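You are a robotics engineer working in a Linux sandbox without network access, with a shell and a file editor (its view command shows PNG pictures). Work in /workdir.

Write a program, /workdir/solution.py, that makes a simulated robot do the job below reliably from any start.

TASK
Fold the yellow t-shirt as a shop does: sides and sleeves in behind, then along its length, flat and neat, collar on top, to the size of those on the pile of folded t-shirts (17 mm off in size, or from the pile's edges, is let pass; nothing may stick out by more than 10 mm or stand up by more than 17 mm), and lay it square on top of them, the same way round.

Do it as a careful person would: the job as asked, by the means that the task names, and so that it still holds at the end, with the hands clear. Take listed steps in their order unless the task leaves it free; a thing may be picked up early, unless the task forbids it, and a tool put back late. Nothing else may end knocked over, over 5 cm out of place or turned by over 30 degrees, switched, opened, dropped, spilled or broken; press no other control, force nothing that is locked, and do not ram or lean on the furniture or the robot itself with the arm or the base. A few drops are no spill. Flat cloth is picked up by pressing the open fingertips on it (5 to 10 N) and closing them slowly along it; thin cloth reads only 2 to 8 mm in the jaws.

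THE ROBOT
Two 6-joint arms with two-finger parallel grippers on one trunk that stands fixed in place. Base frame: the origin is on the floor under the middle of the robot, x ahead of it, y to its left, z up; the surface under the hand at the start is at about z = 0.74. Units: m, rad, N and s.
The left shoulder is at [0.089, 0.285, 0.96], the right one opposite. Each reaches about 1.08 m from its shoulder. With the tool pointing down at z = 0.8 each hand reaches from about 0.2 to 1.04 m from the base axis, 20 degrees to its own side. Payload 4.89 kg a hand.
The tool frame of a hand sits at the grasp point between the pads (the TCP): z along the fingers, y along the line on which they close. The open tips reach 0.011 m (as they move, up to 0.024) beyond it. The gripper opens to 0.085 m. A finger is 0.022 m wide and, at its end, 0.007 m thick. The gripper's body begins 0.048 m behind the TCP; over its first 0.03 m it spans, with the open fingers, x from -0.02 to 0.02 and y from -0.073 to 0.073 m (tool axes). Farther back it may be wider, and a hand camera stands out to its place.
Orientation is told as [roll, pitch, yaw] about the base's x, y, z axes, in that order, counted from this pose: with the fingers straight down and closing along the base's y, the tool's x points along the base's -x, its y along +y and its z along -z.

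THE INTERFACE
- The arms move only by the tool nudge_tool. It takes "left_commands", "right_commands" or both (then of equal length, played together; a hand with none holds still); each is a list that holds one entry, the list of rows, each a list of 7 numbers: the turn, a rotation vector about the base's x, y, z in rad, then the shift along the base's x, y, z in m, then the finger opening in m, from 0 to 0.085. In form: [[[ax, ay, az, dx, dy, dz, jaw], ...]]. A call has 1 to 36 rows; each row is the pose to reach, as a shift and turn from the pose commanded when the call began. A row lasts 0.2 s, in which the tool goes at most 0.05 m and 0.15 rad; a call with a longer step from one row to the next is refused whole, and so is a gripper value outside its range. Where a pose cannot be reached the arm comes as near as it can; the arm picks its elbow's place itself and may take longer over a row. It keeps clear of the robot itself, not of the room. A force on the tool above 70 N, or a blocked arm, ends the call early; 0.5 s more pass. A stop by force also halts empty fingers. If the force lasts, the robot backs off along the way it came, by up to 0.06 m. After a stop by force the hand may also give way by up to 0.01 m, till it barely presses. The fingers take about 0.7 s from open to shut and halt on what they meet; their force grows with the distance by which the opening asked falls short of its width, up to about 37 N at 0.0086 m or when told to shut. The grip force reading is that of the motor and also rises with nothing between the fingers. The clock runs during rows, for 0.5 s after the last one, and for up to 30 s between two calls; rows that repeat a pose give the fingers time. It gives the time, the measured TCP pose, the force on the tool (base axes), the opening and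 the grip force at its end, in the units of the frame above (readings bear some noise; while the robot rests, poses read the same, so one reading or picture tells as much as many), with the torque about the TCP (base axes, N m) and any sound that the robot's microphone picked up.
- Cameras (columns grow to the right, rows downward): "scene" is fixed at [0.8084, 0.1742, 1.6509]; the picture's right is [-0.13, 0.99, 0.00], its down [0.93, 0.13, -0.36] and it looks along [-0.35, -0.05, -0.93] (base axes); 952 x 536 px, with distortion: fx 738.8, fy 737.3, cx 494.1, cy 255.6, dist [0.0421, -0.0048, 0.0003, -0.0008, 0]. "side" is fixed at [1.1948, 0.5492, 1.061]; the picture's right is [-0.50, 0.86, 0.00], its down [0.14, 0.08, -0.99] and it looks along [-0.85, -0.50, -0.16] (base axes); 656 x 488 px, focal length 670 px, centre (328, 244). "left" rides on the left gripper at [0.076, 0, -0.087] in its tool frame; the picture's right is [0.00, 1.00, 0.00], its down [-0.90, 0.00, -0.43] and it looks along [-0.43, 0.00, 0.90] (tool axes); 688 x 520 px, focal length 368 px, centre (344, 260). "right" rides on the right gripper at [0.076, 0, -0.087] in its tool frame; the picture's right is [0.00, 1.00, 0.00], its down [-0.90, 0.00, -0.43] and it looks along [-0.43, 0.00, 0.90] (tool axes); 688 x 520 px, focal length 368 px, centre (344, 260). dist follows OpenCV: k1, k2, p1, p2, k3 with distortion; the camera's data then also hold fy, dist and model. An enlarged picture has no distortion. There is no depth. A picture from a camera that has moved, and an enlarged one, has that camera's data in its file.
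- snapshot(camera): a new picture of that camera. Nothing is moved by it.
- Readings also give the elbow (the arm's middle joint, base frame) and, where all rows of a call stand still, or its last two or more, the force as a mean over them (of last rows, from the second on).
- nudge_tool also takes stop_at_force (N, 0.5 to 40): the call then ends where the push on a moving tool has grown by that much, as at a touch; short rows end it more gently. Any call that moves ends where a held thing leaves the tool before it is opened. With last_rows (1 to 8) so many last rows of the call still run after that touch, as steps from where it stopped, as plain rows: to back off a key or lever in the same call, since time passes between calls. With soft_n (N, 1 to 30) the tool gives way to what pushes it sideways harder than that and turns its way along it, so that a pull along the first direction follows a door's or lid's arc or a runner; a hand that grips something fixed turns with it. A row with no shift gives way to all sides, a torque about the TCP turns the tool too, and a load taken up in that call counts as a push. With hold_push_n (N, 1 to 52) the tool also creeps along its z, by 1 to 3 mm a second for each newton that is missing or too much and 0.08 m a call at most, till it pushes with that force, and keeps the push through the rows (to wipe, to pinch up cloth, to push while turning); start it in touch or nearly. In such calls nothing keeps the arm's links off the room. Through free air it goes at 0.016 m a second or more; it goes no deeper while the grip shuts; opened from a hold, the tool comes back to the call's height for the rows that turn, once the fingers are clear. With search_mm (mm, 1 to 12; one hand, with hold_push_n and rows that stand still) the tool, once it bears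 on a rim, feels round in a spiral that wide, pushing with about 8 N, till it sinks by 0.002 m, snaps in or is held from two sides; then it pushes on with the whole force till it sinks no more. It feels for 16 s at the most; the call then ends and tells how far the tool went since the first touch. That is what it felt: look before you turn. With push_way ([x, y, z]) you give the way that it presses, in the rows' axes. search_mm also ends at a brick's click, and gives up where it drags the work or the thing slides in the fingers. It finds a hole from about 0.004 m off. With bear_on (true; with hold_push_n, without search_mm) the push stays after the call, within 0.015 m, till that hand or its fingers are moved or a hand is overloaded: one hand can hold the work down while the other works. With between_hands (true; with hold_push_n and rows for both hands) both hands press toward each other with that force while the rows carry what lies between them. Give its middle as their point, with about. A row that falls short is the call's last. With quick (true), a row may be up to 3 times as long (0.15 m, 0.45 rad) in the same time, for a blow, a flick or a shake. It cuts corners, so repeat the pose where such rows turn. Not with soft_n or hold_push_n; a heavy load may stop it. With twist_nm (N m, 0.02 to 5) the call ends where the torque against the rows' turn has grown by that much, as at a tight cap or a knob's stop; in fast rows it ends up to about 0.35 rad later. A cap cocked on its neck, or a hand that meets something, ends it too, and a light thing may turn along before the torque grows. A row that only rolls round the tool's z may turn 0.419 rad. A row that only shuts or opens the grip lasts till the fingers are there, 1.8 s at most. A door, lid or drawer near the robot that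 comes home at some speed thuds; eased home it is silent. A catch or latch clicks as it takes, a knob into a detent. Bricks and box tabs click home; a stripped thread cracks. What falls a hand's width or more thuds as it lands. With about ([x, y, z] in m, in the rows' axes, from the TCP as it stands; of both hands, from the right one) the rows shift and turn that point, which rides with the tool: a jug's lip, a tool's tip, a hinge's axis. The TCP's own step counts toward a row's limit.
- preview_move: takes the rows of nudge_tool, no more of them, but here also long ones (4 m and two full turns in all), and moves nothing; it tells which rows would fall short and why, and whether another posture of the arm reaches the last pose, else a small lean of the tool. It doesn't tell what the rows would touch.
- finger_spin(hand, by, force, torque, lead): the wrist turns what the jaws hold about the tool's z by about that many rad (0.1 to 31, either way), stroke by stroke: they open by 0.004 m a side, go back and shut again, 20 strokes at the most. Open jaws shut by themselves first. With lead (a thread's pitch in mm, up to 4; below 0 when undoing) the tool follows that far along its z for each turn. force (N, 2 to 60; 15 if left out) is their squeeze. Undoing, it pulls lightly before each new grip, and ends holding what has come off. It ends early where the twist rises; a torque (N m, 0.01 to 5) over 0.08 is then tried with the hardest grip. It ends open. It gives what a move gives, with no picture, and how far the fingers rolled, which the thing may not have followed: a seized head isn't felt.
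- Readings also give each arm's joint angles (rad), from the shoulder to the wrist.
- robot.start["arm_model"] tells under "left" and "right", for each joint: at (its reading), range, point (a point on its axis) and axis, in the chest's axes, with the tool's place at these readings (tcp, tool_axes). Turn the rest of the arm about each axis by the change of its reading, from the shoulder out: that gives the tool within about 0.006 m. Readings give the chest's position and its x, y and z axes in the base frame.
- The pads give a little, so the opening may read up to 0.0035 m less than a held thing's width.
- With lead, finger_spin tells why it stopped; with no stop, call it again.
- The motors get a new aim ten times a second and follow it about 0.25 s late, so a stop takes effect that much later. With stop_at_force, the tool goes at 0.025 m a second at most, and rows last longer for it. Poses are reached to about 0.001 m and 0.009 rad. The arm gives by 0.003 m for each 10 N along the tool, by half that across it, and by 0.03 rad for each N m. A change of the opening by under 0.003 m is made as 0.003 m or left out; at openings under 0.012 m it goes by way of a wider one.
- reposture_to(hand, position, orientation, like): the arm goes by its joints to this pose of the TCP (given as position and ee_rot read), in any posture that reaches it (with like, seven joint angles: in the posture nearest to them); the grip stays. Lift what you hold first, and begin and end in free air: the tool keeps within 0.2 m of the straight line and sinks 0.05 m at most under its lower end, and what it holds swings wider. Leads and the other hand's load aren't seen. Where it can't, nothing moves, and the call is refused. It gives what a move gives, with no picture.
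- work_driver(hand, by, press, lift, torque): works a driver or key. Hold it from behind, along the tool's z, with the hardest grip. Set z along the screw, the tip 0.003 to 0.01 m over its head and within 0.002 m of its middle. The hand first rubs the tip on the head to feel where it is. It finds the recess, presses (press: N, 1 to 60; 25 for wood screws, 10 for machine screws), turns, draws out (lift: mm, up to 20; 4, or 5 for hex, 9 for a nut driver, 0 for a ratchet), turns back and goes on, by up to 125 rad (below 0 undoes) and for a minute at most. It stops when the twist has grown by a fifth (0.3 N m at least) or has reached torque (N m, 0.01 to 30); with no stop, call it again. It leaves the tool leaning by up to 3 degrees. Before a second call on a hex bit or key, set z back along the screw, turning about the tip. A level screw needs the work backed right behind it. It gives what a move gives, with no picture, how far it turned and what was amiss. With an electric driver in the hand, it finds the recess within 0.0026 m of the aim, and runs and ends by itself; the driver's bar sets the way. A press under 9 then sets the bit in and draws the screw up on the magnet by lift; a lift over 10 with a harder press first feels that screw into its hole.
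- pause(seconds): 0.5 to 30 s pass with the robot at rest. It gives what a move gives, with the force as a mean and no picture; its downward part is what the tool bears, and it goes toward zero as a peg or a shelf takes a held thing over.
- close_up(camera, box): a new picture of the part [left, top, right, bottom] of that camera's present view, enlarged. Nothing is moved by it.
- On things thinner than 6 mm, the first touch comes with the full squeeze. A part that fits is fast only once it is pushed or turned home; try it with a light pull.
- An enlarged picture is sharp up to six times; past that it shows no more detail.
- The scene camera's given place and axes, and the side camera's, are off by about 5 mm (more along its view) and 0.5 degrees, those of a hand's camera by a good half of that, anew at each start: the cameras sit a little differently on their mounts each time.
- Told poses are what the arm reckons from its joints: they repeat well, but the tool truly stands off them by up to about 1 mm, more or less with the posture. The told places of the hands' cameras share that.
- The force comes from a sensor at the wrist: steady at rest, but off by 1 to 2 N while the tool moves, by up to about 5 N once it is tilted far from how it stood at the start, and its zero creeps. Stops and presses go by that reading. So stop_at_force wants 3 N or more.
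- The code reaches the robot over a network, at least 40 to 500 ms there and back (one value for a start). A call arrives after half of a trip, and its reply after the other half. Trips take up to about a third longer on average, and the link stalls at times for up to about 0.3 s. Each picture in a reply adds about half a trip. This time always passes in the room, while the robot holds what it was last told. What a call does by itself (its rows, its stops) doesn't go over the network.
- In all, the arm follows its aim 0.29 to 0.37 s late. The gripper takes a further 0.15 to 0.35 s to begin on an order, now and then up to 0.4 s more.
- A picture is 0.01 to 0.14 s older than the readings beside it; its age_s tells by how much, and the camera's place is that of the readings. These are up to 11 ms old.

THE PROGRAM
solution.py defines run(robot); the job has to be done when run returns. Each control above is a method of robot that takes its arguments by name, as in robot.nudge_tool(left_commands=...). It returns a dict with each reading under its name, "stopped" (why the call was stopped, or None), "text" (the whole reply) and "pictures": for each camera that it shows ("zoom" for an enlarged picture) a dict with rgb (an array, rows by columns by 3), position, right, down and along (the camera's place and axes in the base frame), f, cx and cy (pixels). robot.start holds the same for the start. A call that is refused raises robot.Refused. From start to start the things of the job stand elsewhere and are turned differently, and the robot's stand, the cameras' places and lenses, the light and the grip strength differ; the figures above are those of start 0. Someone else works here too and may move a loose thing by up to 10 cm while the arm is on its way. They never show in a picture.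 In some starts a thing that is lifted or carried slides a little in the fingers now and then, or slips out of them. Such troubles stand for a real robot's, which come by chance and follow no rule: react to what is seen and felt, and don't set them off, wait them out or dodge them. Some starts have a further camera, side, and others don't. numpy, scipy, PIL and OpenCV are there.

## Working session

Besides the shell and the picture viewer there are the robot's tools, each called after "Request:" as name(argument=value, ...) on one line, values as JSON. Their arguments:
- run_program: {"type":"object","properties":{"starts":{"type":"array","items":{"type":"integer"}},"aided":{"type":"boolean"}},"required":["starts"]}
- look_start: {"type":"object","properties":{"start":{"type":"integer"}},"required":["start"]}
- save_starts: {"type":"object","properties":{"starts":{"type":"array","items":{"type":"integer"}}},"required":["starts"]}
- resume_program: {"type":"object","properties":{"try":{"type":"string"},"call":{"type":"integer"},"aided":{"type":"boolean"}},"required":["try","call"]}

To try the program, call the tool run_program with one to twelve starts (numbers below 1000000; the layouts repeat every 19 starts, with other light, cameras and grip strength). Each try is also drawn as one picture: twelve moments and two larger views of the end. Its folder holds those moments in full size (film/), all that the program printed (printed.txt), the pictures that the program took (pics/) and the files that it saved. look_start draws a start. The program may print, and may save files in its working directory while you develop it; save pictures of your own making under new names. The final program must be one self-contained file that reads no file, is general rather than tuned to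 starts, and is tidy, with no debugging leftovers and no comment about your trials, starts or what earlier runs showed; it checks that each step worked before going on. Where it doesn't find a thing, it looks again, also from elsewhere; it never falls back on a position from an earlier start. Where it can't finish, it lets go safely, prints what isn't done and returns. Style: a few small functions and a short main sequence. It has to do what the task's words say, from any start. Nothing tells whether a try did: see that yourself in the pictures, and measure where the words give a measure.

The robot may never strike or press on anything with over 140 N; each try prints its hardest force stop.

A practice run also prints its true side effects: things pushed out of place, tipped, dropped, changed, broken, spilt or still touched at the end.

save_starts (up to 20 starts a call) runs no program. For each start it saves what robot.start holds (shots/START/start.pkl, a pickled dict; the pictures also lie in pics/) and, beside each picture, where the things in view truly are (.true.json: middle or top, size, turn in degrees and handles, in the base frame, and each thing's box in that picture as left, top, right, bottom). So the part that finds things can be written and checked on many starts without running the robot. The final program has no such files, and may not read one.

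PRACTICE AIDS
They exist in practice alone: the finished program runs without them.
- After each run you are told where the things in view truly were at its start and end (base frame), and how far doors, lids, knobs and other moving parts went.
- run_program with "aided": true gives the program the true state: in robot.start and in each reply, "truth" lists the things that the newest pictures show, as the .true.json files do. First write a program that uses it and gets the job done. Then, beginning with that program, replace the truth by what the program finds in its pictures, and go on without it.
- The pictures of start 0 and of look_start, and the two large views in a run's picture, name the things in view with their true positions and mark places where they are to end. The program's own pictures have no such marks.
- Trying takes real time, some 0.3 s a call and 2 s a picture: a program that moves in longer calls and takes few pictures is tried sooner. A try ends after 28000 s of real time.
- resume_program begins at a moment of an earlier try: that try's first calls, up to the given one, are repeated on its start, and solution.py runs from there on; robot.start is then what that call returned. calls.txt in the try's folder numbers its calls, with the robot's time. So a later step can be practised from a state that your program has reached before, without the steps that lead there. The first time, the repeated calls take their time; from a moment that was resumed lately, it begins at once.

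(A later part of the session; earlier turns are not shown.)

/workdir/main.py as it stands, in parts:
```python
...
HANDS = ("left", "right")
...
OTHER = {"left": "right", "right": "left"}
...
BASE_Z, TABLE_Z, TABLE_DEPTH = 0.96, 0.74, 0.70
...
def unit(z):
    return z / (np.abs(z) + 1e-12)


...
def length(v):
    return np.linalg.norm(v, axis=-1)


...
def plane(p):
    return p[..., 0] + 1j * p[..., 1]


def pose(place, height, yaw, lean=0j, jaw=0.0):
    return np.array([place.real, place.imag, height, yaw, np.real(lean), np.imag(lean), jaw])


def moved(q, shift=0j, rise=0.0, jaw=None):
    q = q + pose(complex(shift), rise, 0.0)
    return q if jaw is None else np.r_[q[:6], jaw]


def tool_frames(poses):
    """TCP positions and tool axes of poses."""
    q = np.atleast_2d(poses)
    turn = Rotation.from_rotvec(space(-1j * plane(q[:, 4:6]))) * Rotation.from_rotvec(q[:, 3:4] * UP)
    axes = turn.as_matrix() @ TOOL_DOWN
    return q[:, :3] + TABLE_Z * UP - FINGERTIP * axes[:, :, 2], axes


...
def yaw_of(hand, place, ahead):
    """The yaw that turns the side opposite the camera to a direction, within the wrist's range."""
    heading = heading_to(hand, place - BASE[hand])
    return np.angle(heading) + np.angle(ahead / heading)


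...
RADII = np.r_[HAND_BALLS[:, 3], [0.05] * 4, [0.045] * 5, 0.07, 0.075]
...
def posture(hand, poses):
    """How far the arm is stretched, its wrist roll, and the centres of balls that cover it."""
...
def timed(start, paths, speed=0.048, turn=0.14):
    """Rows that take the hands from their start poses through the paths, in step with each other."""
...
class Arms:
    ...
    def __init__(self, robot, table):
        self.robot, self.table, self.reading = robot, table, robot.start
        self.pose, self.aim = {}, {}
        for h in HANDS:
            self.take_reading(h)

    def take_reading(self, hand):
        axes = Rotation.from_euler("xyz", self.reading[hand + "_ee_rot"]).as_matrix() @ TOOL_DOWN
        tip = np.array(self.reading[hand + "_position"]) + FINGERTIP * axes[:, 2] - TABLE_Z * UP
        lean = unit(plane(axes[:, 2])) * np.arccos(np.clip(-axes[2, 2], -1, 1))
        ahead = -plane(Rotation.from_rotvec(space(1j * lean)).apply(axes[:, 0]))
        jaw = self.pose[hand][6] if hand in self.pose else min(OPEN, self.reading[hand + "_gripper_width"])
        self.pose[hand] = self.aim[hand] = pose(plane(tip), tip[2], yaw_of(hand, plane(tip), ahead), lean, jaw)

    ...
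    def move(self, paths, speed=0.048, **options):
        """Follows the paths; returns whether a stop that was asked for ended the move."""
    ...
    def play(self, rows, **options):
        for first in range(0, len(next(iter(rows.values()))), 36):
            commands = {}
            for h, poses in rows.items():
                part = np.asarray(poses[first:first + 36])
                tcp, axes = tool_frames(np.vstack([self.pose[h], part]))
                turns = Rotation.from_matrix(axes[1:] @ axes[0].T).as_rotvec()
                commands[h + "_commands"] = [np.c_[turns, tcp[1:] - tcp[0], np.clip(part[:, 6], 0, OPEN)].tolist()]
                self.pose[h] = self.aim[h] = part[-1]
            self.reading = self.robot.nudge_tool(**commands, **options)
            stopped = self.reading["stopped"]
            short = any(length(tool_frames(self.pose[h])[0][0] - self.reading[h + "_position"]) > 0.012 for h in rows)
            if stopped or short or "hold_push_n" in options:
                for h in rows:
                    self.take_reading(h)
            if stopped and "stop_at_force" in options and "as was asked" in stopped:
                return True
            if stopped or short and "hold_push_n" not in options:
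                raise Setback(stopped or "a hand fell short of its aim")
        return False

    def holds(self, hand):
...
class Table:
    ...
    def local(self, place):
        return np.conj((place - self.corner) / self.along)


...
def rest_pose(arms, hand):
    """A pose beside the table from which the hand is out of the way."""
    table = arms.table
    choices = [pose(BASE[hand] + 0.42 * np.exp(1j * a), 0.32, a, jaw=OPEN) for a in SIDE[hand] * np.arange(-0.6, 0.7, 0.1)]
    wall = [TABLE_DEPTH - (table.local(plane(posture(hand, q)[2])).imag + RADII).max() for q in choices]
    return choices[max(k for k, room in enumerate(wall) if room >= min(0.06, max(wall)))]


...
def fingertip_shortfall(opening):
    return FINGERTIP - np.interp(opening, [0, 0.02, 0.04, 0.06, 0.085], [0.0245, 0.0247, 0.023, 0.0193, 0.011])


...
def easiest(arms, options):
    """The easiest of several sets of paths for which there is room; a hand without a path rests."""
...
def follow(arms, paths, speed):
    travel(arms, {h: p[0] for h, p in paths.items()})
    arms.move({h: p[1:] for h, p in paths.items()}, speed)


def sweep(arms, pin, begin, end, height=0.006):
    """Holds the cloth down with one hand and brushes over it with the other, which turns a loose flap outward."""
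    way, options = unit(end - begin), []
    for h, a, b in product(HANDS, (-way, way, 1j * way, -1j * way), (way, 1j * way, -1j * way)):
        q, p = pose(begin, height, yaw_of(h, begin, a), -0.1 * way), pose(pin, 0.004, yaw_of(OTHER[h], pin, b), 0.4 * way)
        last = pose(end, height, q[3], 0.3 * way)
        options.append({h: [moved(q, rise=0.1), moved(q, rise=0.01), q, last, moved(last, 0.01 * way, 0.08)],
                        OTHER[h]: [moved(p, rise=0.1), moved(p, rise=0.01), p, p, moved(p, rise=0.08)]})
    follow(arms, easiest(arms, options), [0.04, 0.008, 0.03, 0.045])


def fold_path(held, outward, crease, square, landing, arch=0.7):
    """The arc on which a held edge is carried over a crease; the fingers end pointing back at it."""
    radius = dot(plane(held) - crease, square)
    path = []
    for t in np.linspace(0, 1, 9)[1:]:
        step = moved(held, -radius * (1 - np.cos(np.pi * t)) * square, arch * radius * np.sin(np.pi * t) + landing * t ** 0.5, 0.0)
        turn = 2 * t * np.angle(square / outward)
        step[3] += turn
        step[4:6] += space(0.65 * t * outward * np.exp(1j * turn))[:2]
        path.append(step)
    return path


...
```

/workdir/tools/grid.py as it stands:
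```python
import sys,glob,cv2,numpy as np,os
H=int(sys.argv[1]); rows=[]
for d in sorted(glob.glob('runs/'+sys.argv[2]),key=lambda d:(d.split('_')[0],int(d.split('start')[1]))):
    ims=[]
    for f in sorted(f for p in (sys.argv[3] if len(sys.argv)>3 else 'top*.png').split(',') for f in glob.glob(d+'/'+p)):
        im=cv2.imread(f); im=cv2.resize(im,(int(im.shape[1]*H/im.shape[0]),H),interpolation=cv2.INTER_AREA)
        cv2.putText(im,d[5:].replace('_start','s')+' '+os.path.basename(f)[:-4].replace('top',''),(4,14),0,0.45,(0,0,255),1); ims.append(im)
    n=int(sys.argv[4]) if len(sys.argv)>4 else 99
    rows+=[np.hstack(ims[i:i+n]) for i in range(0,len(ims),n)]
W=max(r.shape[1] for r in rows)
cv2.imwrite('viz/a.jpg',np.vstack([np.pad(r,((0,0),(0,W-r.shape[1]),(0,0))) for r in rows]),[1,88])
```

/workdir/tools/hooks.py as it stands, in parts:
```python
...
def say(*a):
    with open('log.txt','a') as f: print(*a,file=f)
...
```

View /workdir/viz/a.jpg

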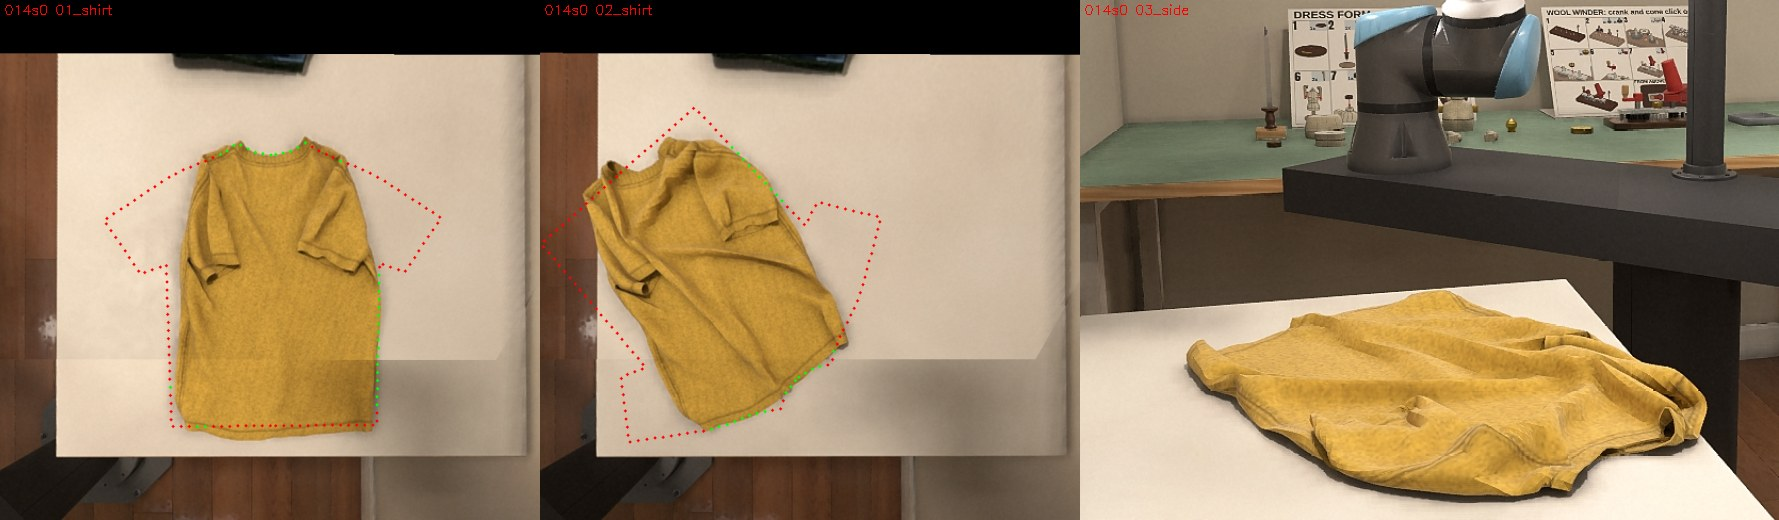

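View /workdir/runs/014_start0/film.png

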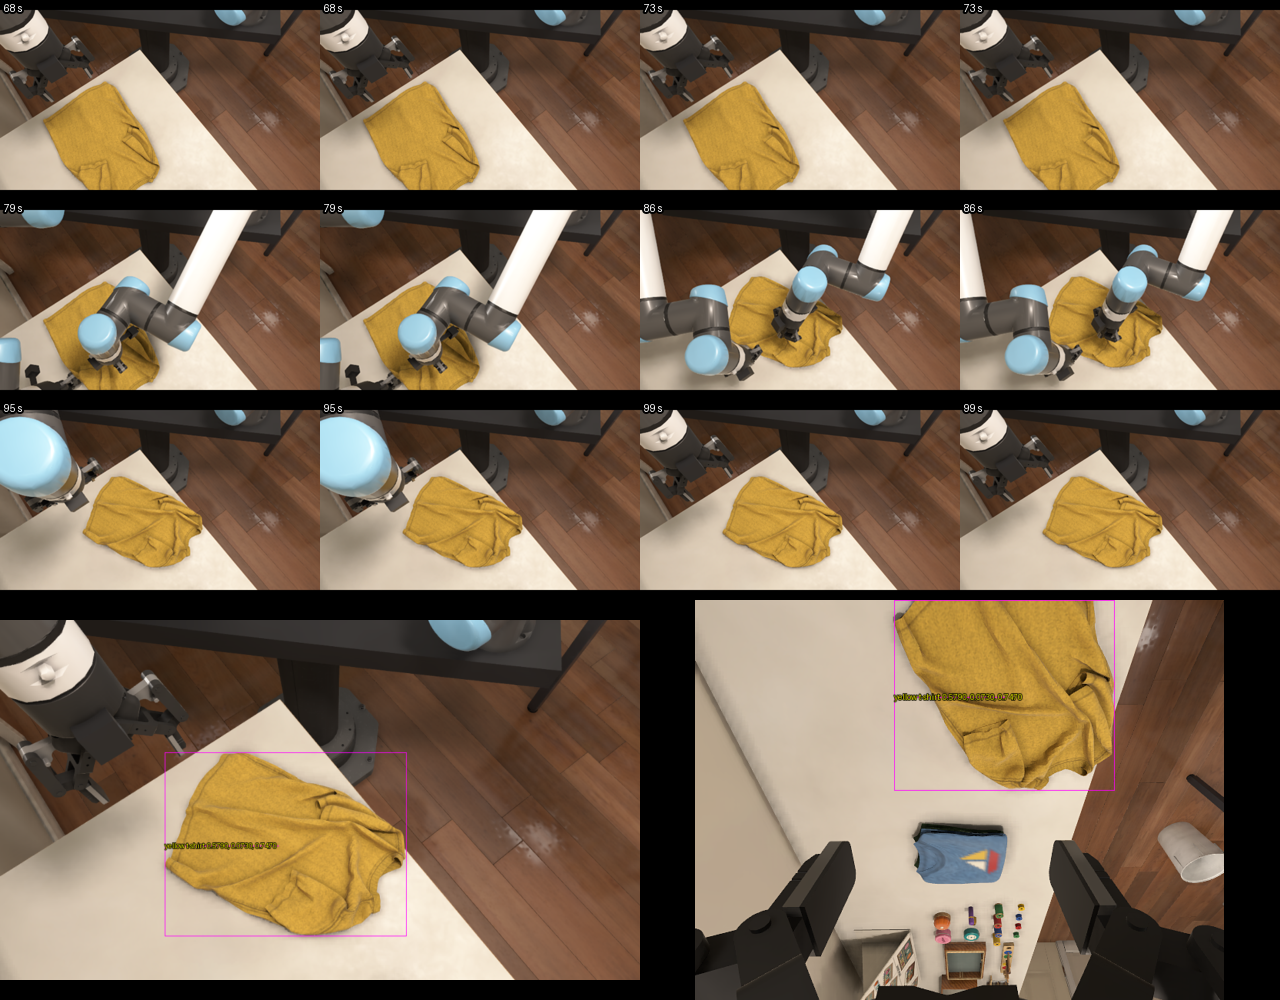

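```bash
cd /workdir && python3 - <<'EOF'
s=open('main.py').read()
i=s.index('def sweep(arms'); j=s.index('def fold_path')
s=s[:i]+'''def resting(q, level):
    """The pose at the height where the lowest corner of its fingers is at a level over the table."""
    slope = np.abs(tool_frames(q)[1][0, 2])
    return np.r_[q[:2], level + slope @ [0.011, 0.007 + q[6] / 2, -fingertip_shortfall(q[6])], q[3:]]


def sweep(arms, pin, begin, end, level=0.0055):
    """Holds the cloth down with one hand and brushes over it with the other, which turns a loose flap outward."""
    way, options = unit(end - begin), []
    for h, a, b in product(HANDS, (1j * way, -1j * way), (way, 1j * way, -1j * way)):
        q, p = pose(begin, 0, yaw_of(h, begin, a)), resting(pose(pin, 0, yaw_of(OTHER[h], pin, b), 0.45 * way), 0.004)
        first, middle, last = (resting(moved(q, t * (end - begin)) + pose(0j, 0, 0, lean * way), level) for t, lean in ((0, 0), (0.3, 0.3), (1, 0.3)))
        options.append({h: [moved(first, rise=0.1), moved(first, rise=0.01), first, middle, last, moved(last, 0.01 * way, 0.08)],
                        OTHER[h]: [moved(p, rise=0.1), p]})
    paths = easiest(arms, options)
    brush, holder = paths
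    follow(arms, {h: p[:2] for h, p in paths.items()}, 0.03)
    arms.play({holder: [arms.pose[holder]] * 5}, hold_push_n=8, bear_on=True)
    arms.move({brush: paths[brush][2:3]}, 0.008)
    arms.move({brush: paths[brush][3:4]}, 0.03)
    arms.move({brush: paths[brush][4:]}, [0.03, 0.045])
    arms.move({holder: paths[holder][:1]})


'''+s[j:]
open('main.py','w').write(s)
EOF
python3 tools/mock2.py 0 '011_start0/pics/035_right.png' '011_start0/pics/037_right.png' 2>&1 | head -13;  cut -c1-200 /tmp/runs/999_start0/log.txt | grep '^\['
```

```text
begin Sat Dec 26 04:01:30 2026
   SHIRT area 0.116 up False score 131 {'neck': (0.87, 0.96), 'shoulder': (0.34, 0.25), 'sleeve': (0.0, 0.0), 'cuff': (0.0, 0.0), 'armpit': (0.0, 0.0), 'side': (0.13, 0.79), 'hem': (0.14, 0.16)}
   SHIRT area 0.116 up False score 131 {'neck': (0.87, 0.96), 'shoulder': (0.34, 0.25), 'sleeve': (0.0, 0.0), 'cuff': (0.0, 0.0), 'armpit': (0.0, 0.0), 'side': (0.13, 0.79), 'hem': (0.14, 0.16)}
clock 34.8
[1 t=2.1 w=0] travel<survey<see_shirt | l [0.4066, 0.6571, 1.0845] F[0.0, 0.0, 0.0] j0.085 | r [0.631, -0.0506, 1.163] F[0.0, 0.0, 0.0] j0.085 
[2] snapshot {'camera': 'right'} survey<see_shirt
[3 t=3.6 w=0] travel<survey<see_shirt | l [0.4066, 0.6571, 1.0845] F[0.0, 0.0, 0.0] j0.085 | r [0.6216, -0.06, 1.164] F[0.0, 0.0, 0.0] j0.085 
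[4] snapshot {'camera': 'right'} survey<see_shirt
[5 t=7.5 w=1] travel<follow<sweep | l [0.7383, -0.0005, 0.87] F[0.0, 0.0, 0.0] j0.004 | r [0.8266, -0.0972, 0.8691] F[0.0, 0.0, 0.0] j0.004 
[6 t=9.0 w=1] follow<sweep | l [0.7383, -0.0005, 0.78] F[0.0, 0.0, 0.0] j0.004 | r [0.8266, -0.0972, 0.7691] F[0.0, 0.0, 0.0] j0.004 
[7 t=10.7 w=1] sweep | r [0.8266, -0.0972, 0.7691] F[0.0, 0.0, 0.0] j0.004 
[8 t=11.8 w=1] sweep | l [0.7383, -0.0005, 0.77] F[0.0, 0.0, 0.0] j0.004 
[9 t=13.1 w=1] sweep | l [0.6822, 0.0454, 0.771] F[0.0, 0.0, 0.0] j0.004 
[10 t=15.4 w=1] sweep | l [0.5305, 0.1696, 0.851] F[0.0, 0.0, 0.0] j0.004 
[11 t=16.7 w=1] sweep | r [0.8265, -0.0972, 0.8691] F[0.0, 0.0, 0.0] j0.004 
[12 t=20.2 w=1] travel<follow<sweep | l [0.6446, 0.0761, 0.8708] F[0.0, 0.0, 0.0] j0.004 | r [0.7455, -0.0074, 0.87] F[0.0, 0.0, 0.0] j0.004 
[13 t=21.7 w=1] follow<sweep | l [0.6446, 0.0761, 0.7708] F[0.0, 0.0, 0.0] j0.004 | r [0.7455, -0.0074, 0.78] F[0.0, 0.0, 0.0] j0.004 
[14 t=23.4 w=1] sweep | l [0.6446, 0.0761, 0.7708] F[0.0, 0.0, 0.0] j0.004 
[15 t=24.5 w=1] sweep | r [0.7455, -0.0074, 0.77] F[0.0, 0.0, 0.0] j0.004 
[16 t=25.8 w=1] sweep | r [0.7941, -0.0612, 0.771] F[0.0, 0.0, 0.0] j0.004 
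[17 t=28.1 w=1] sweep | r [0.9254, -0.2067, 0.851] F[0.0, 0.0, 0.0] j0.004 
[18 t=29.4 w=1] sweep | l [0.6447, 0.0761, 0.8709] F[0.0, 0.0, 0.0] j0.004 
[19 t=33.3 w=1] travel<survey<see_shirt | l [0.4067, 0.6571, 1.0845] F[0.0, 0.0, 0.0] j0.085 | r [0.631, -0.0506, 1.163] F[0.0, 0.0, 0.0] j0.085 
[20] snapshot {'camera': 'right'} survey<see_shirt
[21 t=34.8 w=1] travel<survey<see_shirt | l [0.4067, 0.6571, 1.0845] F[0.0, 0.0, 0.0] j0.085 | r [0.6216, -0.06, 1.164] F[0.0, 0.0, 0.0] j0.085 
[22] snapshot {'camera': 'right'} survey<see_shirt
[23] close_up {'camera': 'side', 'box': [0, 269, 325, 488]} side_pic
```

Request:
resume_program(try="011_start0", call=27, aided=true)

```text
start 0: the program ran to its end; ended at 117 s after 23 calls; force stops 0; side effects: none; picture: runs/015_start0/film.png
truly, at the start (base frame, m): yellow t-shirt middle [0.686, 0.063, 0.766], its own corners (two of the hem, then the upper outer ends) [[0.696, 0.046, 0.741], [0.706, 0.113, 0.741], [0.712, 0.154, 0.745], [0.691, -0.036, 0.741]], the middle of its top edge [0.759, 0.152, 0.741], 24% lying open; folded blue t-shirt middle [0.931, 0.26, 0.771], turned -137.0 degrees
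truly, at the end (base frame, m): yellow t-shirt middle [0.765, -0.138, 0.751], its own corners (two of the hem, then the upper outer ends) [[0.674, -0.319, 0.742], [0.526, -0.101, 0.742], [0.865, -0.114, 0.761], [0.937, -0.235, 0.741]], the middle of its top edge [0.84, -0.086, 0.746], 59% lying open
```

```bash
cd /workdir && python3 tools/grid.py 520 '015_*' 'top*.png' 3; cut -c1-200 runs/015_start0/log.txt | grep -v '   K'
```

```text
begin Sat Dec 26 04:01:55 2026
[1 t=70.5 w=4] travel<survey<see_shirt | l [0.4069, 0.6573, 1.0849] F[-0.2, 0.0, 0.4] j0.0853 | r [0.631, -0.0503, 1.1638] F[-1.2, -0.1, 0.2] j0.0853 
[2] snapshot {'camera': 'right'} survey<see_shirt
[3 t=73.0 w=8] travel<survey<see_shirt | l [0.407, 0.6567, 1.0849] F[-0.2, -0.1, 0.1] j0.0853 | r [0.6217, -0.0601, 1.1648] F[1.4, -0.4, 0.2] j0.0853 
[4] snapshot {'camera': 'right'} survey<see_shirt
   SHIRT area 0.116 up False score 132 {'neck': (0.87, 0.96), 'shoulder': (0.34, 0.26), 'sleeve': (0.0, 0.0), 'cuff': (0.0, 0.0), 'armpit': (0.0, 0.0), 'side': (0.12, 0.82), 'hem': (0.13, 0.16)}
[5 t=79.2 w=20] travel<follow<sweep | l [0.7381, 0.0009, 0.8709] F[-0.3, -0.2, 0.4] j0.0 | r [0.8268, -0.0962, 0.8694] F[-0.3, -0.1, -0.6] j0.0 
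[6 t=82.0 w=35] follow<sweep | l [0.7376, -0.0003, 0.7807] F[0.0, -0.3, 0.3] j0.0 | r [0.8265, -0.0964, 0.7703] F[-0.3, -0.2, 0.4] j0.0 
[7 t=84.1 w=52] sweep | r [0.8251, -0.0946, 0.767] F[0.3, -1.3, 7.4] j0.0 
[8 t=85.6 w=62] sweep | l [0.7379, -0.0001, 0.7712] F[0.2, -0.4, 0.3] j0.0 
[9 t=88.2 w=85] sweep | l [0.6813, 0.046, 0.7713] F[0.5, 0.2, 0.9] j0.0 
[10 t=91.0 w=111] sweep | l [0.5298, 0.1698, 0.8507] F[0.0, 0.5, -0.1] j0.0 
[11 t=92.7 w=123] sweep | r [0.8256, -0.0964, 0.8655] F[-0.3, 0.1, -0.3] j0.0 
[12 t=97.5 w=131] travel<follow<sweep | l [0.6443, 0.0766, 0.8709] F[-0.3, -1.1, -0.5] j0.0 | r [0.7445, -0.0077, 0.8657] F[0.9, 0.0, 0.1] j0.0 
[13 t=99.4 w=138] follow<sweep | l [0.6449, 0.0762, 0.7702] F[-0.2, -0.8, -0.3] j0.0 | r [0.7445, -0.0077, 0.7755] F[0.6, -0.2, 0.3] j0.0 
[14 t=101.5 w=153] sweep | l [0.6469, 0.0742, 0.7678] F[-2.0, -0.3, 8.4] j0.0 
[15 t=102.9 w=163] sweep | r [0.7441, -0.0075, 0.7666] F[0.7, -0.3, 2.3] j0.0 
[16 t=104.7 w=179] sweep | r [0.7902, -0.0587, 0.7668] F[-7.4, 7.2, 2.0] j0.0 
[17 t=107.3 w=207] sweep | r [0.9214, -0.2026, 0.8432] F[-8.0, 9.7, -2.3] j0.0 
[18 t=109.0 w=221] sweep | l [0.6469, 0.0728, 0.863] F[6.3, -7.6, -1.1] j0.0 
[19 t=113.3 w=236] travel<survey<see_shirt | l [0.4077, 0.655, 1.0767] F[0.0, -0.1, 0.2] j0.0853 | r [0.6298, -0.0504, 1.1585] F[-1.1, 0.3, -0.5] j0.0853 
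[20] snapshot {'camera': 'right'} survey<see_shirt
[21 t=115.8 w=240] travel<survey<see_shirt | l [0.4076, 0.6553, 1.0766] F[-0.2, -0.6, 0.3] j0.0853 | r [0.6204, -0.0606, 1.1592] F[1.5, 0.2, 0.5] j0.0853 
[22] snapshot {'camera': 'right'} survey<see_shirt
   SHIRT area 0.088 up False score 120 {'neck': (0.0, 0.0), 'shoulder': (0.97, 0.43), 'sleeve': (0.52, 0.21), 'cuff': (0.86, 0.19), 'armpit': (0.0, 0.54), 'side': (0.0, 0.0), 'hem': (0.0, 0.0)}
[23] close_up {'camera': 'side', 'box': [0, 278, 223, 488]} side_pic
```

View /workdir/viz/a.jpg

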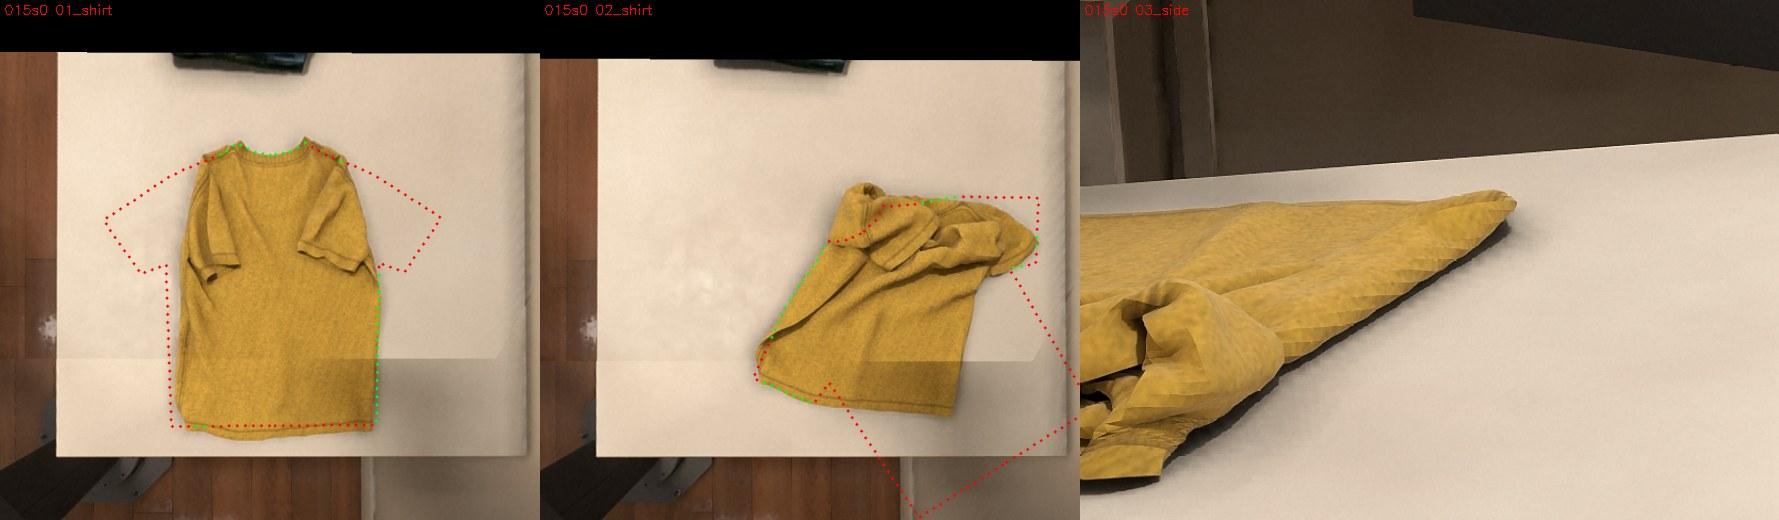

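```bash
cd /workdir
python3 - <<'EOF'
s=open('main.py').read()
s=s.replace('''            if stopped or short or "hold_push_n" in options:
                for h in rows:
                    self.take_reading(h)
''','''            for h in rows:
                if stopped or short or "hold_push_n" in options:
                    self.unsure.add(h)
                    self.take_reading(h)
                elif h in self.unsure and self.pose[h][2] > 0.07:
                    self.unsure.remove(h)
                    self.take_reading(h)
''')
s=s.replace("self.pose, self.aim = {}, {}","self.pose, self.aim, self.unsure = {}, {}, set()")
i=s.index('def sweep(arms'); j=s.index('def fold_path')
s=s[:i]+'''def sweep(arms, pin, begin, end, level=0.005):
    """Holds the cloth down with one hand and brushes over it with the other, which turns a loose flap outward."""
    way, options = unit(end - begin), []
    for h, a, b in product(HANDS, (-way, way), (way, -way)):
        q = resting(pose(begin, 0, yaw_of(h, begin, a), jaw=0.035), level)
        p = resting(pose(pin, 0, yaw_of(OTHER[h], pin, b), 0.45 * way, 0.03), 0.004)
        options.append({h: [moved(q, rise=0.1), moved(q, rise=0.01), q, moved(q, end - begin), moved(q, end - begin + 0.01 * way, 0.08)],
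                        OTHER[h]: [moved(p, rise=0.1), p]})
    paths = easiest(arms, options)
    brush, holder = paths
    follow(arms, {h: p[:2] for h, p in paths.items()}, 0.03)
    arms.play({holder: [arms.pose[holder]] * 5}, hold_push_n=8, bear_on=True)
    arms.move({brush: paths[brush][2:]}, [0.008, 0.03, 0.045])
    arms.move({holder: paths[holder][:1]})


'''+s[j:]
open('main.py','w').write(s)
EOF
python3 tools/mock2.py 0 '011_start0/pics/035_right.png' '011_start0/pics/037_right.png' 2>&1 | head -13;  cut -c1-200 /tmp/runs/999_start0/log.txt | grep '^\[' | sed -n 5,15p
```

```text
Traceback (most recent call last):
  File "/workdir/tools/mock2.py", line 34, in <module>
    m=Mock(st,pics); solution.run(m); print('clock',m.st['clock']); os.system(r'grep -v "^\[" log.txt | grep -v "   K " | cut -c1-250')
                     ~~~~~~~~~~~~^^^
  File "/workdir/solution.py", line 9, in run
    sweep(arms,at(-0.13-0.115j),at(-0.12+0.005j),at(-0.14+0.27j))
    ~~~~~^^^^^^^^^^^^^^^^^^^^^^^^^^^^^^^^^^^^^^^^^^^^^^^^^^^^^^^^
  File "/workdir/main.py", line 638, in sweep
    paths = easiest(arms, options)
  File "/workdir/main.py", line 616, in easiest
    raise Setback("the work is out of reach")
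main.Setback: the work is out of reach
```

```bash
cd /workdir && sed -i 's/q = resting(pose(begin, 0, yaw_of(h, begin, a), jaw=0.035), level)/q = resting(pose(begin, 0, yaw_of(h, begin, a), -0.15 * way, 0.035), level)/; s/0.45 \* way, 0.03), 0.004)/0.5 * way, 0.03), 0.004)/' main.py && python3 tools/mock2.py 0 '011_start0/pics/035_right.png' '011_start0/pics/037_right.png' 2>&1 | head -13;  cut -c1-200 /tmp/runs/999_start0/log.txt | grep '^\[' | sed -n 5,15p
```

```text
Traceback (most recent call last):
  File "/workdir/tools/mock2.py", line 34, in <module>
    m=Mock(st,pics); solution.run(m); print('clock',m.st['clock']); os.system(r'grep -v "^\[" log.txt | grep -v "   K " | cut -c1-250')
                     ~~~~~~~~~~~~^^^
  File "/workdir/solution.py", line 9, in run
    sweep(arms,at(-0.13-0.115j),at(-0.12+0.005j),at(-0.14+0.27j))
    ~~~~~^^^^^^^^^^^^^^^^^^^^^^^^^^^^^^^^^^^^^^^^^^^^^^^^^^^^^^^^
  File "/workdir/main.py", line 638, in sweep
    paths = easiest(arms, options)
  File "/workdir/main.py", line 616, in easiest
    raise Setback("the work is out of reach")
main.Setback: the work is out of reach
[5 t=7.5 w=1] travel<follow<sweep | l [0.7355, 0.0019, 0.8698] F[0.0, 0.0, 0.0] j0.035 | r [0.8273, -0.098, 0.8702] F[0.0, 0.0, 0.0] j0.03 
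[6 t=9.0 w=1] follow<sweep | l [0.7355, 0.0019, 0.7798] F[0.0, 0.0, 0.0] j0.035 | r [0.8274, -0.0979, 0.7702] F[0.0, 0.0, 0.0] j0.03 
[7 t=10.7 w=1] sweep | r [0.8274, -0.0979, 0.7702] F[0.0, 0.0, 0.0] j0.03 
[8 t=13.8 w=1] sweep | l [0.5221, 0.1765, 0.8498] F[0.0, 0.0, 0.0] j0.035 
[9 t=15.1 w=1] sweep | r [0.8273, -0.098, 0.8702] F[0.0, 0.0, 0.0] j0.03 
```

```bash
cd /workdir && cat >> tools/hooks.py <<'EOF'
def why(arms,paths,start=None):
    rows=timed(start or arms.aim,paths); B={}; out={}
    for h in HANDS:
        span,roll,B[h]=posture(h,rows[h])
        out[h]=dict(span=span.max().round(3),roll=abs(roll).max().round(2),wall=(TABLE_DEPTH-arms.table.local(plane(B[h])).imag-RADII).min().round(3),table=((B[h][:,5:,2]-RADII[5:]).min()-TABLE_Z).round(3))
    ap=length(B['left'][:,:,None]-B['right'][:,None])-RADII[:,None]-RADII
    return {h:{k:float(v) for k,v in o.items()} for h,o in out.items()},float(ap.min().round(3)),[int(i) for i in np.unravel_index(ap.argmin(),ap.shape)]
_easiest=main.easiest
def easiest(arms,options):
    try: return _easiest(arms,options)
    except Setback:
        rest={h:rest_pose(arms,h) for h in HANDS}
        for paths in options[:12]: say('   WHY',list(paths),why(arms,{h:p[1:] for h,p in paths.items()},{**rest,**{h:p[0] for h,p in paths.items()}}))
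        raise
main.easiest=easiest
EOF
python3 tools/mock2.py 0 '011_start0/pics/035_right.png' '011_start0/pics/037_right.png' 2>&1 | tail -1; grep WHY /tmp/runs/999_start0/log.txt
```

```text
main.Setback: the work is out of reach
   WHY ['left', 'right'] ({'left': {'span': 0.803, 'roll': 2.82, 'wall': 0.09, 'table': 0.032}, 'right': {'span': 0.664, 'roll': 1.51, 'wall': 0.436, 'table': 0.047}}, -0.074, [10, 17, 7])
   WHY ['left', 'right'] ({'left': {'span': 0.803, 'roll': 2.82, 'wall': 0.09, 'table': 0.032}, 'right': {'span': 0.664, 'roll': 1.63, 'wall': 0.436, 'table': 0.062}}, -0.074, [10, 17, 7])
   WHY ['left', 'right'] ({'left': {'span': 0.803, 'roll': 0.42, 'wall': 0.09, 'table': 0.015}, 'right': {'span': 0.664, 'roll': 1.51, 'wall': 0.436, 'table': 0.047}}, -0.074, [10, 17, 7])
   WHY ['left', 'right'] ({'left': {'span': 0.803, 'roll': 0.42, 'wall': 0.09, 'table': 0.015}, 'right': {'span': 0.664, 'roll': 1.63, 'wall': 0.436, 'table': 0.062}}, -0.074, [10, 17, 7])
   WHY ['right', 'left'] ({'left': {'span': 0.462, 'roll': 0.55, 'wall': 0.471, 'table': 0.047}, 'right': {'span': 0.803, 'roll': 2.26, 'wall': -0.028, 'table': 0.084}}, 0.036, [1, 10, 10])
   WHY ['right', 'left'] ({'left': {'span': 0.462, 'roll': 2.6, 'wall': 0.448, 'table': 0.062}, 'right': {'span': 0.803, 'roll': 2.26, 'wall': -0.028, 'table': 0.084}}, 0.015, [1, 9, 10])
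   WHY ['right', 'left'] ({'left': {'span': 0.462, 'roll': 0.55, 'wall': 0.471, 'table': 0.047}, 'right': {'span': 0.803, 'roll': 1.16, 'wall': -0.026, 'table': 0.089}}, 0.014, [1, 10, 9])
   WHY ['right', 'left'] ({'left': {'span': 0.462, 'roll': 2.6, 'wall': 0.448, 'table': 0.062}, 'right': {'span': 0.803, 'roll': 1.16, 'wall': -0.026, 'table': 0.089}}, -0.007, [1, 9, 9])
```

```bash
cd /workdir && python3 - <<'EOF'
s=open('main.py').read()
s=s.replace('''        options.append({h: [moved(q, rise=0.1), moved(q, rise=0.01), q, moved(q, end - begin), moved(q, end - begin + 0.01 * way, 0.08)],''','''        last = resting(pose(end, 0, q[3], 0.15 * way, q[6]), level)
        options.append({h: [moved(q, rise=0.1), moved(q, rise=0.01), q, last, moved(last, 0.01 * way, 0.08)],''')
open('main.py','w').write(s)
EOF
python3 tools/mock2.py 0 '011_start0/pics/035_right.png' '011_start0/pics/037_right.png' 2>&1 | tail -1; grep WHY /tmp/runs/999_start0/log.txt
```

```text
main.Setback: the work is out of reach
   WHY ['left', 'right'] ({'left': {'span': 0.803, 'roll': 2.83, 'wall': 0.09, 'table': 0.032}, 'right': {'span': 0.664, 'roll': 1.51, 'wall': 0.436, 'table': 0.047}}, -0.075, [10, 17, 7])
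   WHY ['left', 'right'] ({'left': {'span': 0.803, 'roll': 2.83, 'wall': 0.09, 'table': 0.032}, 'right': {'span': 0.664, 'roll': 1.63, 'wall': 0.436, 'table': 0.062}}, -0.075, [10, 17, 7])
   WHY ['left', 'right'] ({'left': {'span': 0.803, 'roll': 0.42, 'wall': 0.09, 'table': 0.014}, 'right': {'span': 0.664, 'roll': 1.51, 'wall': 0.436, 'table': 0.047}}, -0.075, [10, 17, 7])
   WHY ['left', 'right'] ({'left': {'span': 0.803, 'roll': 0.42, 'wall': 0.09, 'table': 0.014}, 'right': {'span': 0.664, 'roll': 1.63, 'wall': 0.436, 'table': 0.062}}, -0.075, [10, 17, 7])
   WHY ['right', 'left'] ({'left': {'span': 0.462, 'roll': 0.55, 'wall': 0.471, 'table': 0.047}, 'right': {'span': 0.776, 'roll': 2.19, 'wall': 0.005, 'table': 0.087}}, 0.036, [1, 10, 10])
   WHY ['right', 'left'] ({'left': {'span': 0.462, 'roll': 2.6, 'wall': 0.448, 'table': 0.062}, 'right': {'span': 0.776, 'roll': 2.19, 'wall': 0.005, 'table': 0.087}}, 0.015, [1, 9, 10])
   WHY ['right', 'left'] ({'left': {'span': 0.462, 'roll': 0.55, 'wall': 0.471, 'table': 0.047}, 'right': {'span': 0.776, 'roll': 1.16, 'wall': 0.028, 'table': 0.085}}, 0.014, [1, 10, 9])
   WHY ['right', 'left'] ({'left': {'span': 0.462, 'roll': 2.6, 'wall': 0.448, 'table': 0.062}, 'right': {'span': 0.776, 'roll': 1.16, 'wall': 0.028, 'table': 0.085}}, -0.007, [1, 9, 9])
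```

Request:
resume_program(try="011_start0", call=27, aided=true)

```text
start 0: the program crashed; ended at 89 s after 9 calls; force stops 0; side effects: none; picture: runs/016_start0/film.png
truly, at the start (base frame, m): yellow t-shirt middle [0.686, 0.063, 0.766], its own corners (two of the hem, then the upper outer ends) [[0.696, 0.046, 0.741], [0.706, 0.113, 0.741], [0.712, 0.154, 0.745], [0.691, -0.036, 0.741]], the middle of its top edge [0.759, 0.152, 0.741], 24% lying open; folded blue t-shirt middle [0.931, 0.26, 0.771], turned -137.0 degrees
truly, at the end (base frame, m): yellow t-shirt middle [0.58, 0.057, 0.751], its own corners (two of the hem, then the upper outer ends) [[0.61, -0.143, 0.75], [0.42, -0.08, 0.742], [0.487, 0.169, 0.741], [0.595, 0.067, 0.751]], the middle of its top edge [0.616, 0.201, 0.746], 60% lying open; folded blue t-shirt middle [0.931, 0.26, 0.771], turned -137.0 degrees; folded green t-shirt middle [0.939, 0.254, 0.75], turned -140.0 degrees
Traceback (most recent call last):
  File "solution.py", line 9, in run
    sweep(arms,at(-0.13-0.115j),at(-0.12+0.005j),at(-0.14+0.27j))
    ~~~~~^^^^^^^^^^^^^^^^^^^^^^^^^^^^^^^^^^^^^^^^^^^^^^^^^^^^^^^^
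  File "/workdir/main.py", line 639, in sweep
    paths = easiest(arms, options)
  File "/workdir/tools/hooks.py", line 76, in easiest
    try: return _easiest(arms,options)
                ~~~~~~~~^^^^^^^^^^^^^^
  File "/workdir/main.py", line 616, in easiest
    raise Setback("the work is out of reach")
main.Setback: the work is out of reach
```

```bash
cd /workdir && python3 tools/grid.py 520 '016_*' 'top*.png' 3; cut -c1-200 runs/016_start0/log.txt | grep -v '   K' | tail -n +7
```

```text
[5 t=79.1 w=18] travel<follow<sweep | l [0.7353, 0.0027, 0.8703] F[-0.3, -0.1, 0.0] j0.0349 | r [0.8273, -0.098, 0.8704] F[-0.7, -0.2, -0.4] j0.0295 
[6 t=81.9 w=32] follow<sweep | l [0.7349, 0.002, 0.7804] F[-0.3, -0.5, 0.5] j0.0349 | r [0.8268, -0.0983, 0.7709] F[-0.5, 0.0, 0.3] j0.0295 
[7 t=84.0 w=50] sweep | r [0.8255, -0.0967, 0.7687] F[1.1, -1.4, 8.4] j0.0295 
[8 t=87.5 w=88] sweep | l [0.5272, 0.1721, 0.8504] F[-0.4, 0.1, 0.0] j0.0349 
[9 t=89.3 w=99] sweep | r [0.8248, -0.0956, 0.8621] F[-0.3, 0.4, -0.5] j0.0295 
   WHY ['left', 'right'] ({'left': {'span': 0.803, 'roll': 2.83, 'wall': 0.09, 'table': 0.032}, 'right': {'span': 0.665, 'roll': 1.51, 'wall': 0.436, 'table': 0.047}}, -0.075, [10, 17, 7])
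   WHY ['left', 'right'] ({'left': {'span': 0.803, 'roll': 2.83, 'wall': 0.09, 'table': 0.032}, 'right': {'span': 0.665, 'roll': 1.63, 'wall': 0.436, 'table': 0.062}}, -0.075, [10, 17, 7])
   WHY ['left', 'right'] ({'left': {'span': 0.803, 'roll': 0.42, 'wall': 0.09, 'table': 0.014}, 'right': {'span': 0.665, 'roll': 1.51, 'wall': 0.436, 'table': 0.047}}, -0.075, [10, 17, 7])
   WHY ['left', 'right'] ({'left': {'span': 0.803, 'roll': 0.42, 'wall': 0.09, 'table': 0.014}, 'right': {'span': 0.665, 'roll': 1.63, 'wall': 0.436, 'table': 0.062}}, -0.075, [10, 17, 7])
   WHY ['right', 'left'] ({'left': {'span': 0.462, 'roll': 0.55, 'wall': 0.471, 'table': 0.047}, 'right': {'span': 0.776, 'roll': 2.19, 'wall': 0.005, 'table': 0.087}}, 0.036, [1, 10, 10])
   WHY ['right', 'left'] ({'left': {'span': 0.462, 'roll': 2.59, 'wall': 0.449, 'table': 0.062}, 'right': {'span': 0.776, 'roll': 2.19, 'wall': 0.005, 'table': 0.087}}, 0.015, [1, 9, 10])
   WHY ['right', 'left'] ({'left': {'span': 0.462, 'roll': 0.55, 'wall': 0.471, 'table': 0.047}, 'right': {'span': 0.776, 'roll': 1.16, 'wall': 0.029, 'table': 0.085}}, 0.014, [1, 10, 9])
   WHY ['right', 'left'] ({'left': {'span': 0.462, 'roll': 2.59, 'wall': 0.449, 'table': 0.062}, 'right': {'span': 0.776, 'roll': 1.16, 'wall': 0.029, 'table': 0.085}}, -0.007, [1, 9, 9])
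```

View /workdir/viz/a.jpg

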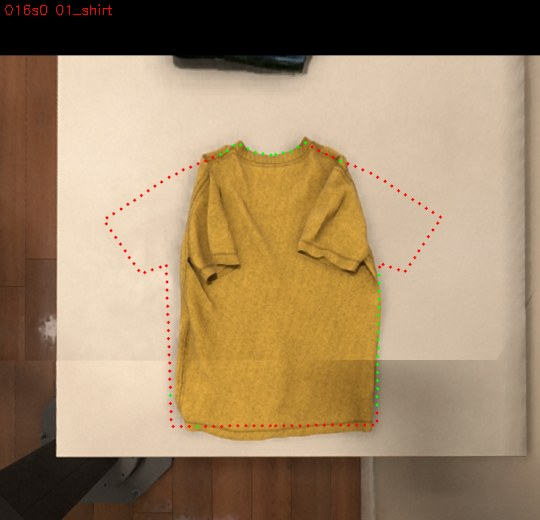

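View /workdir/runs/016_start0/film.png

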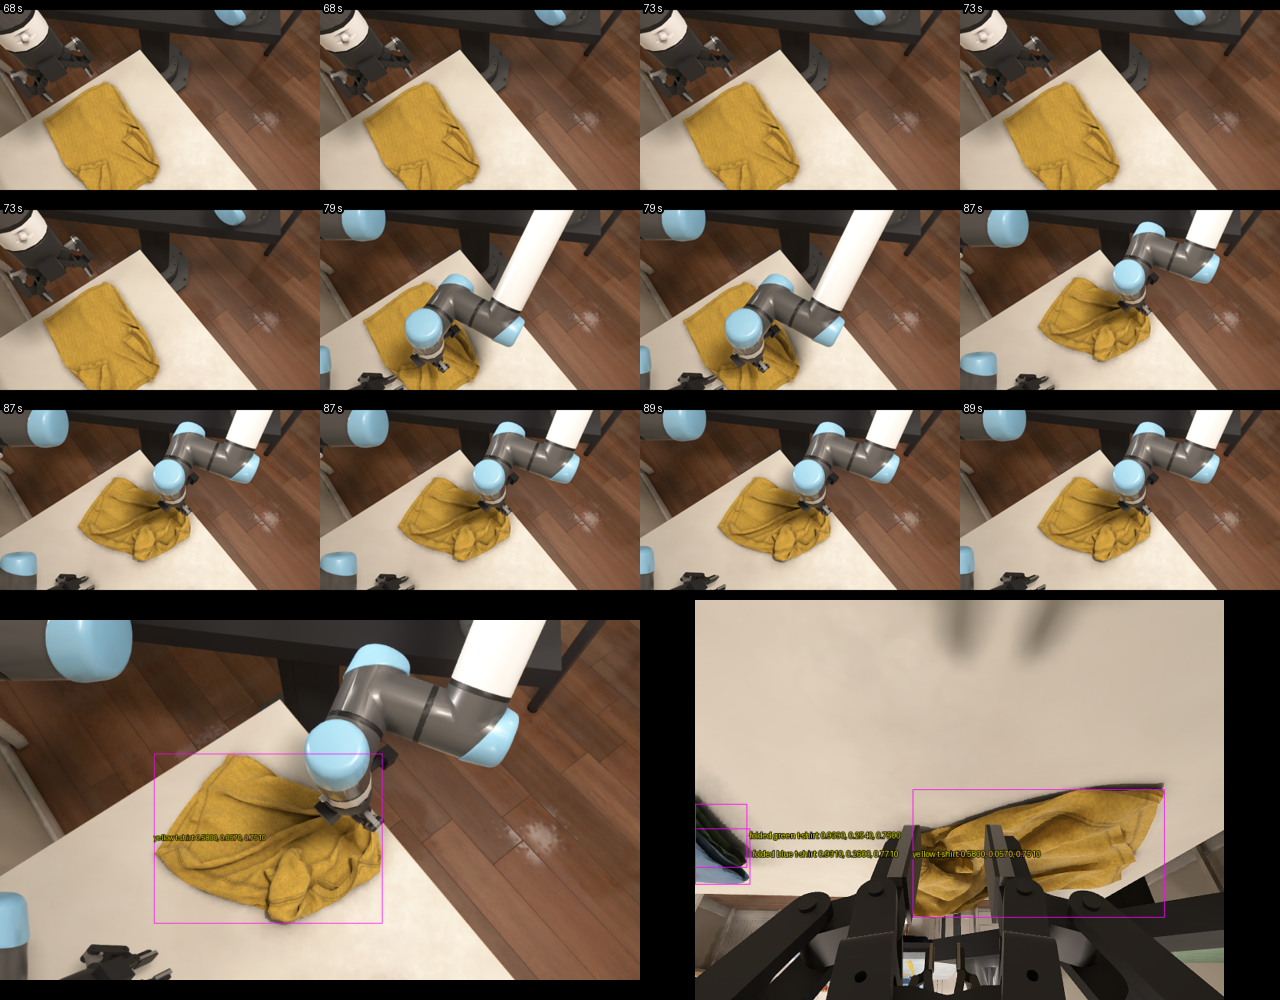

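```bash
cd /workdir
python3 -c "
import cv2,numpy as np
ims=[]
for s,(r,c) in {0:(310,320),1:(180,290),3:(190,250),4:(270,330),5:(170,330),6:(240,230)}.items():
    im=cv2.imread(f'runs/011_start{s}/top01_shirt.png'); ims.append(cv2.resize(im[max(0,r+30-160):max(0,r+30-160)+320,c-150+30:c+150+30],None,fx=2,fy=2,interpolation=cv2.INTER_CUBIC))
cv2.imwrite('viz/a.jpg',np.vstack([np.hstack(ims[:3]),np.hstack(ims[3:])]),[1,90])"
```

```text
(no output)
```

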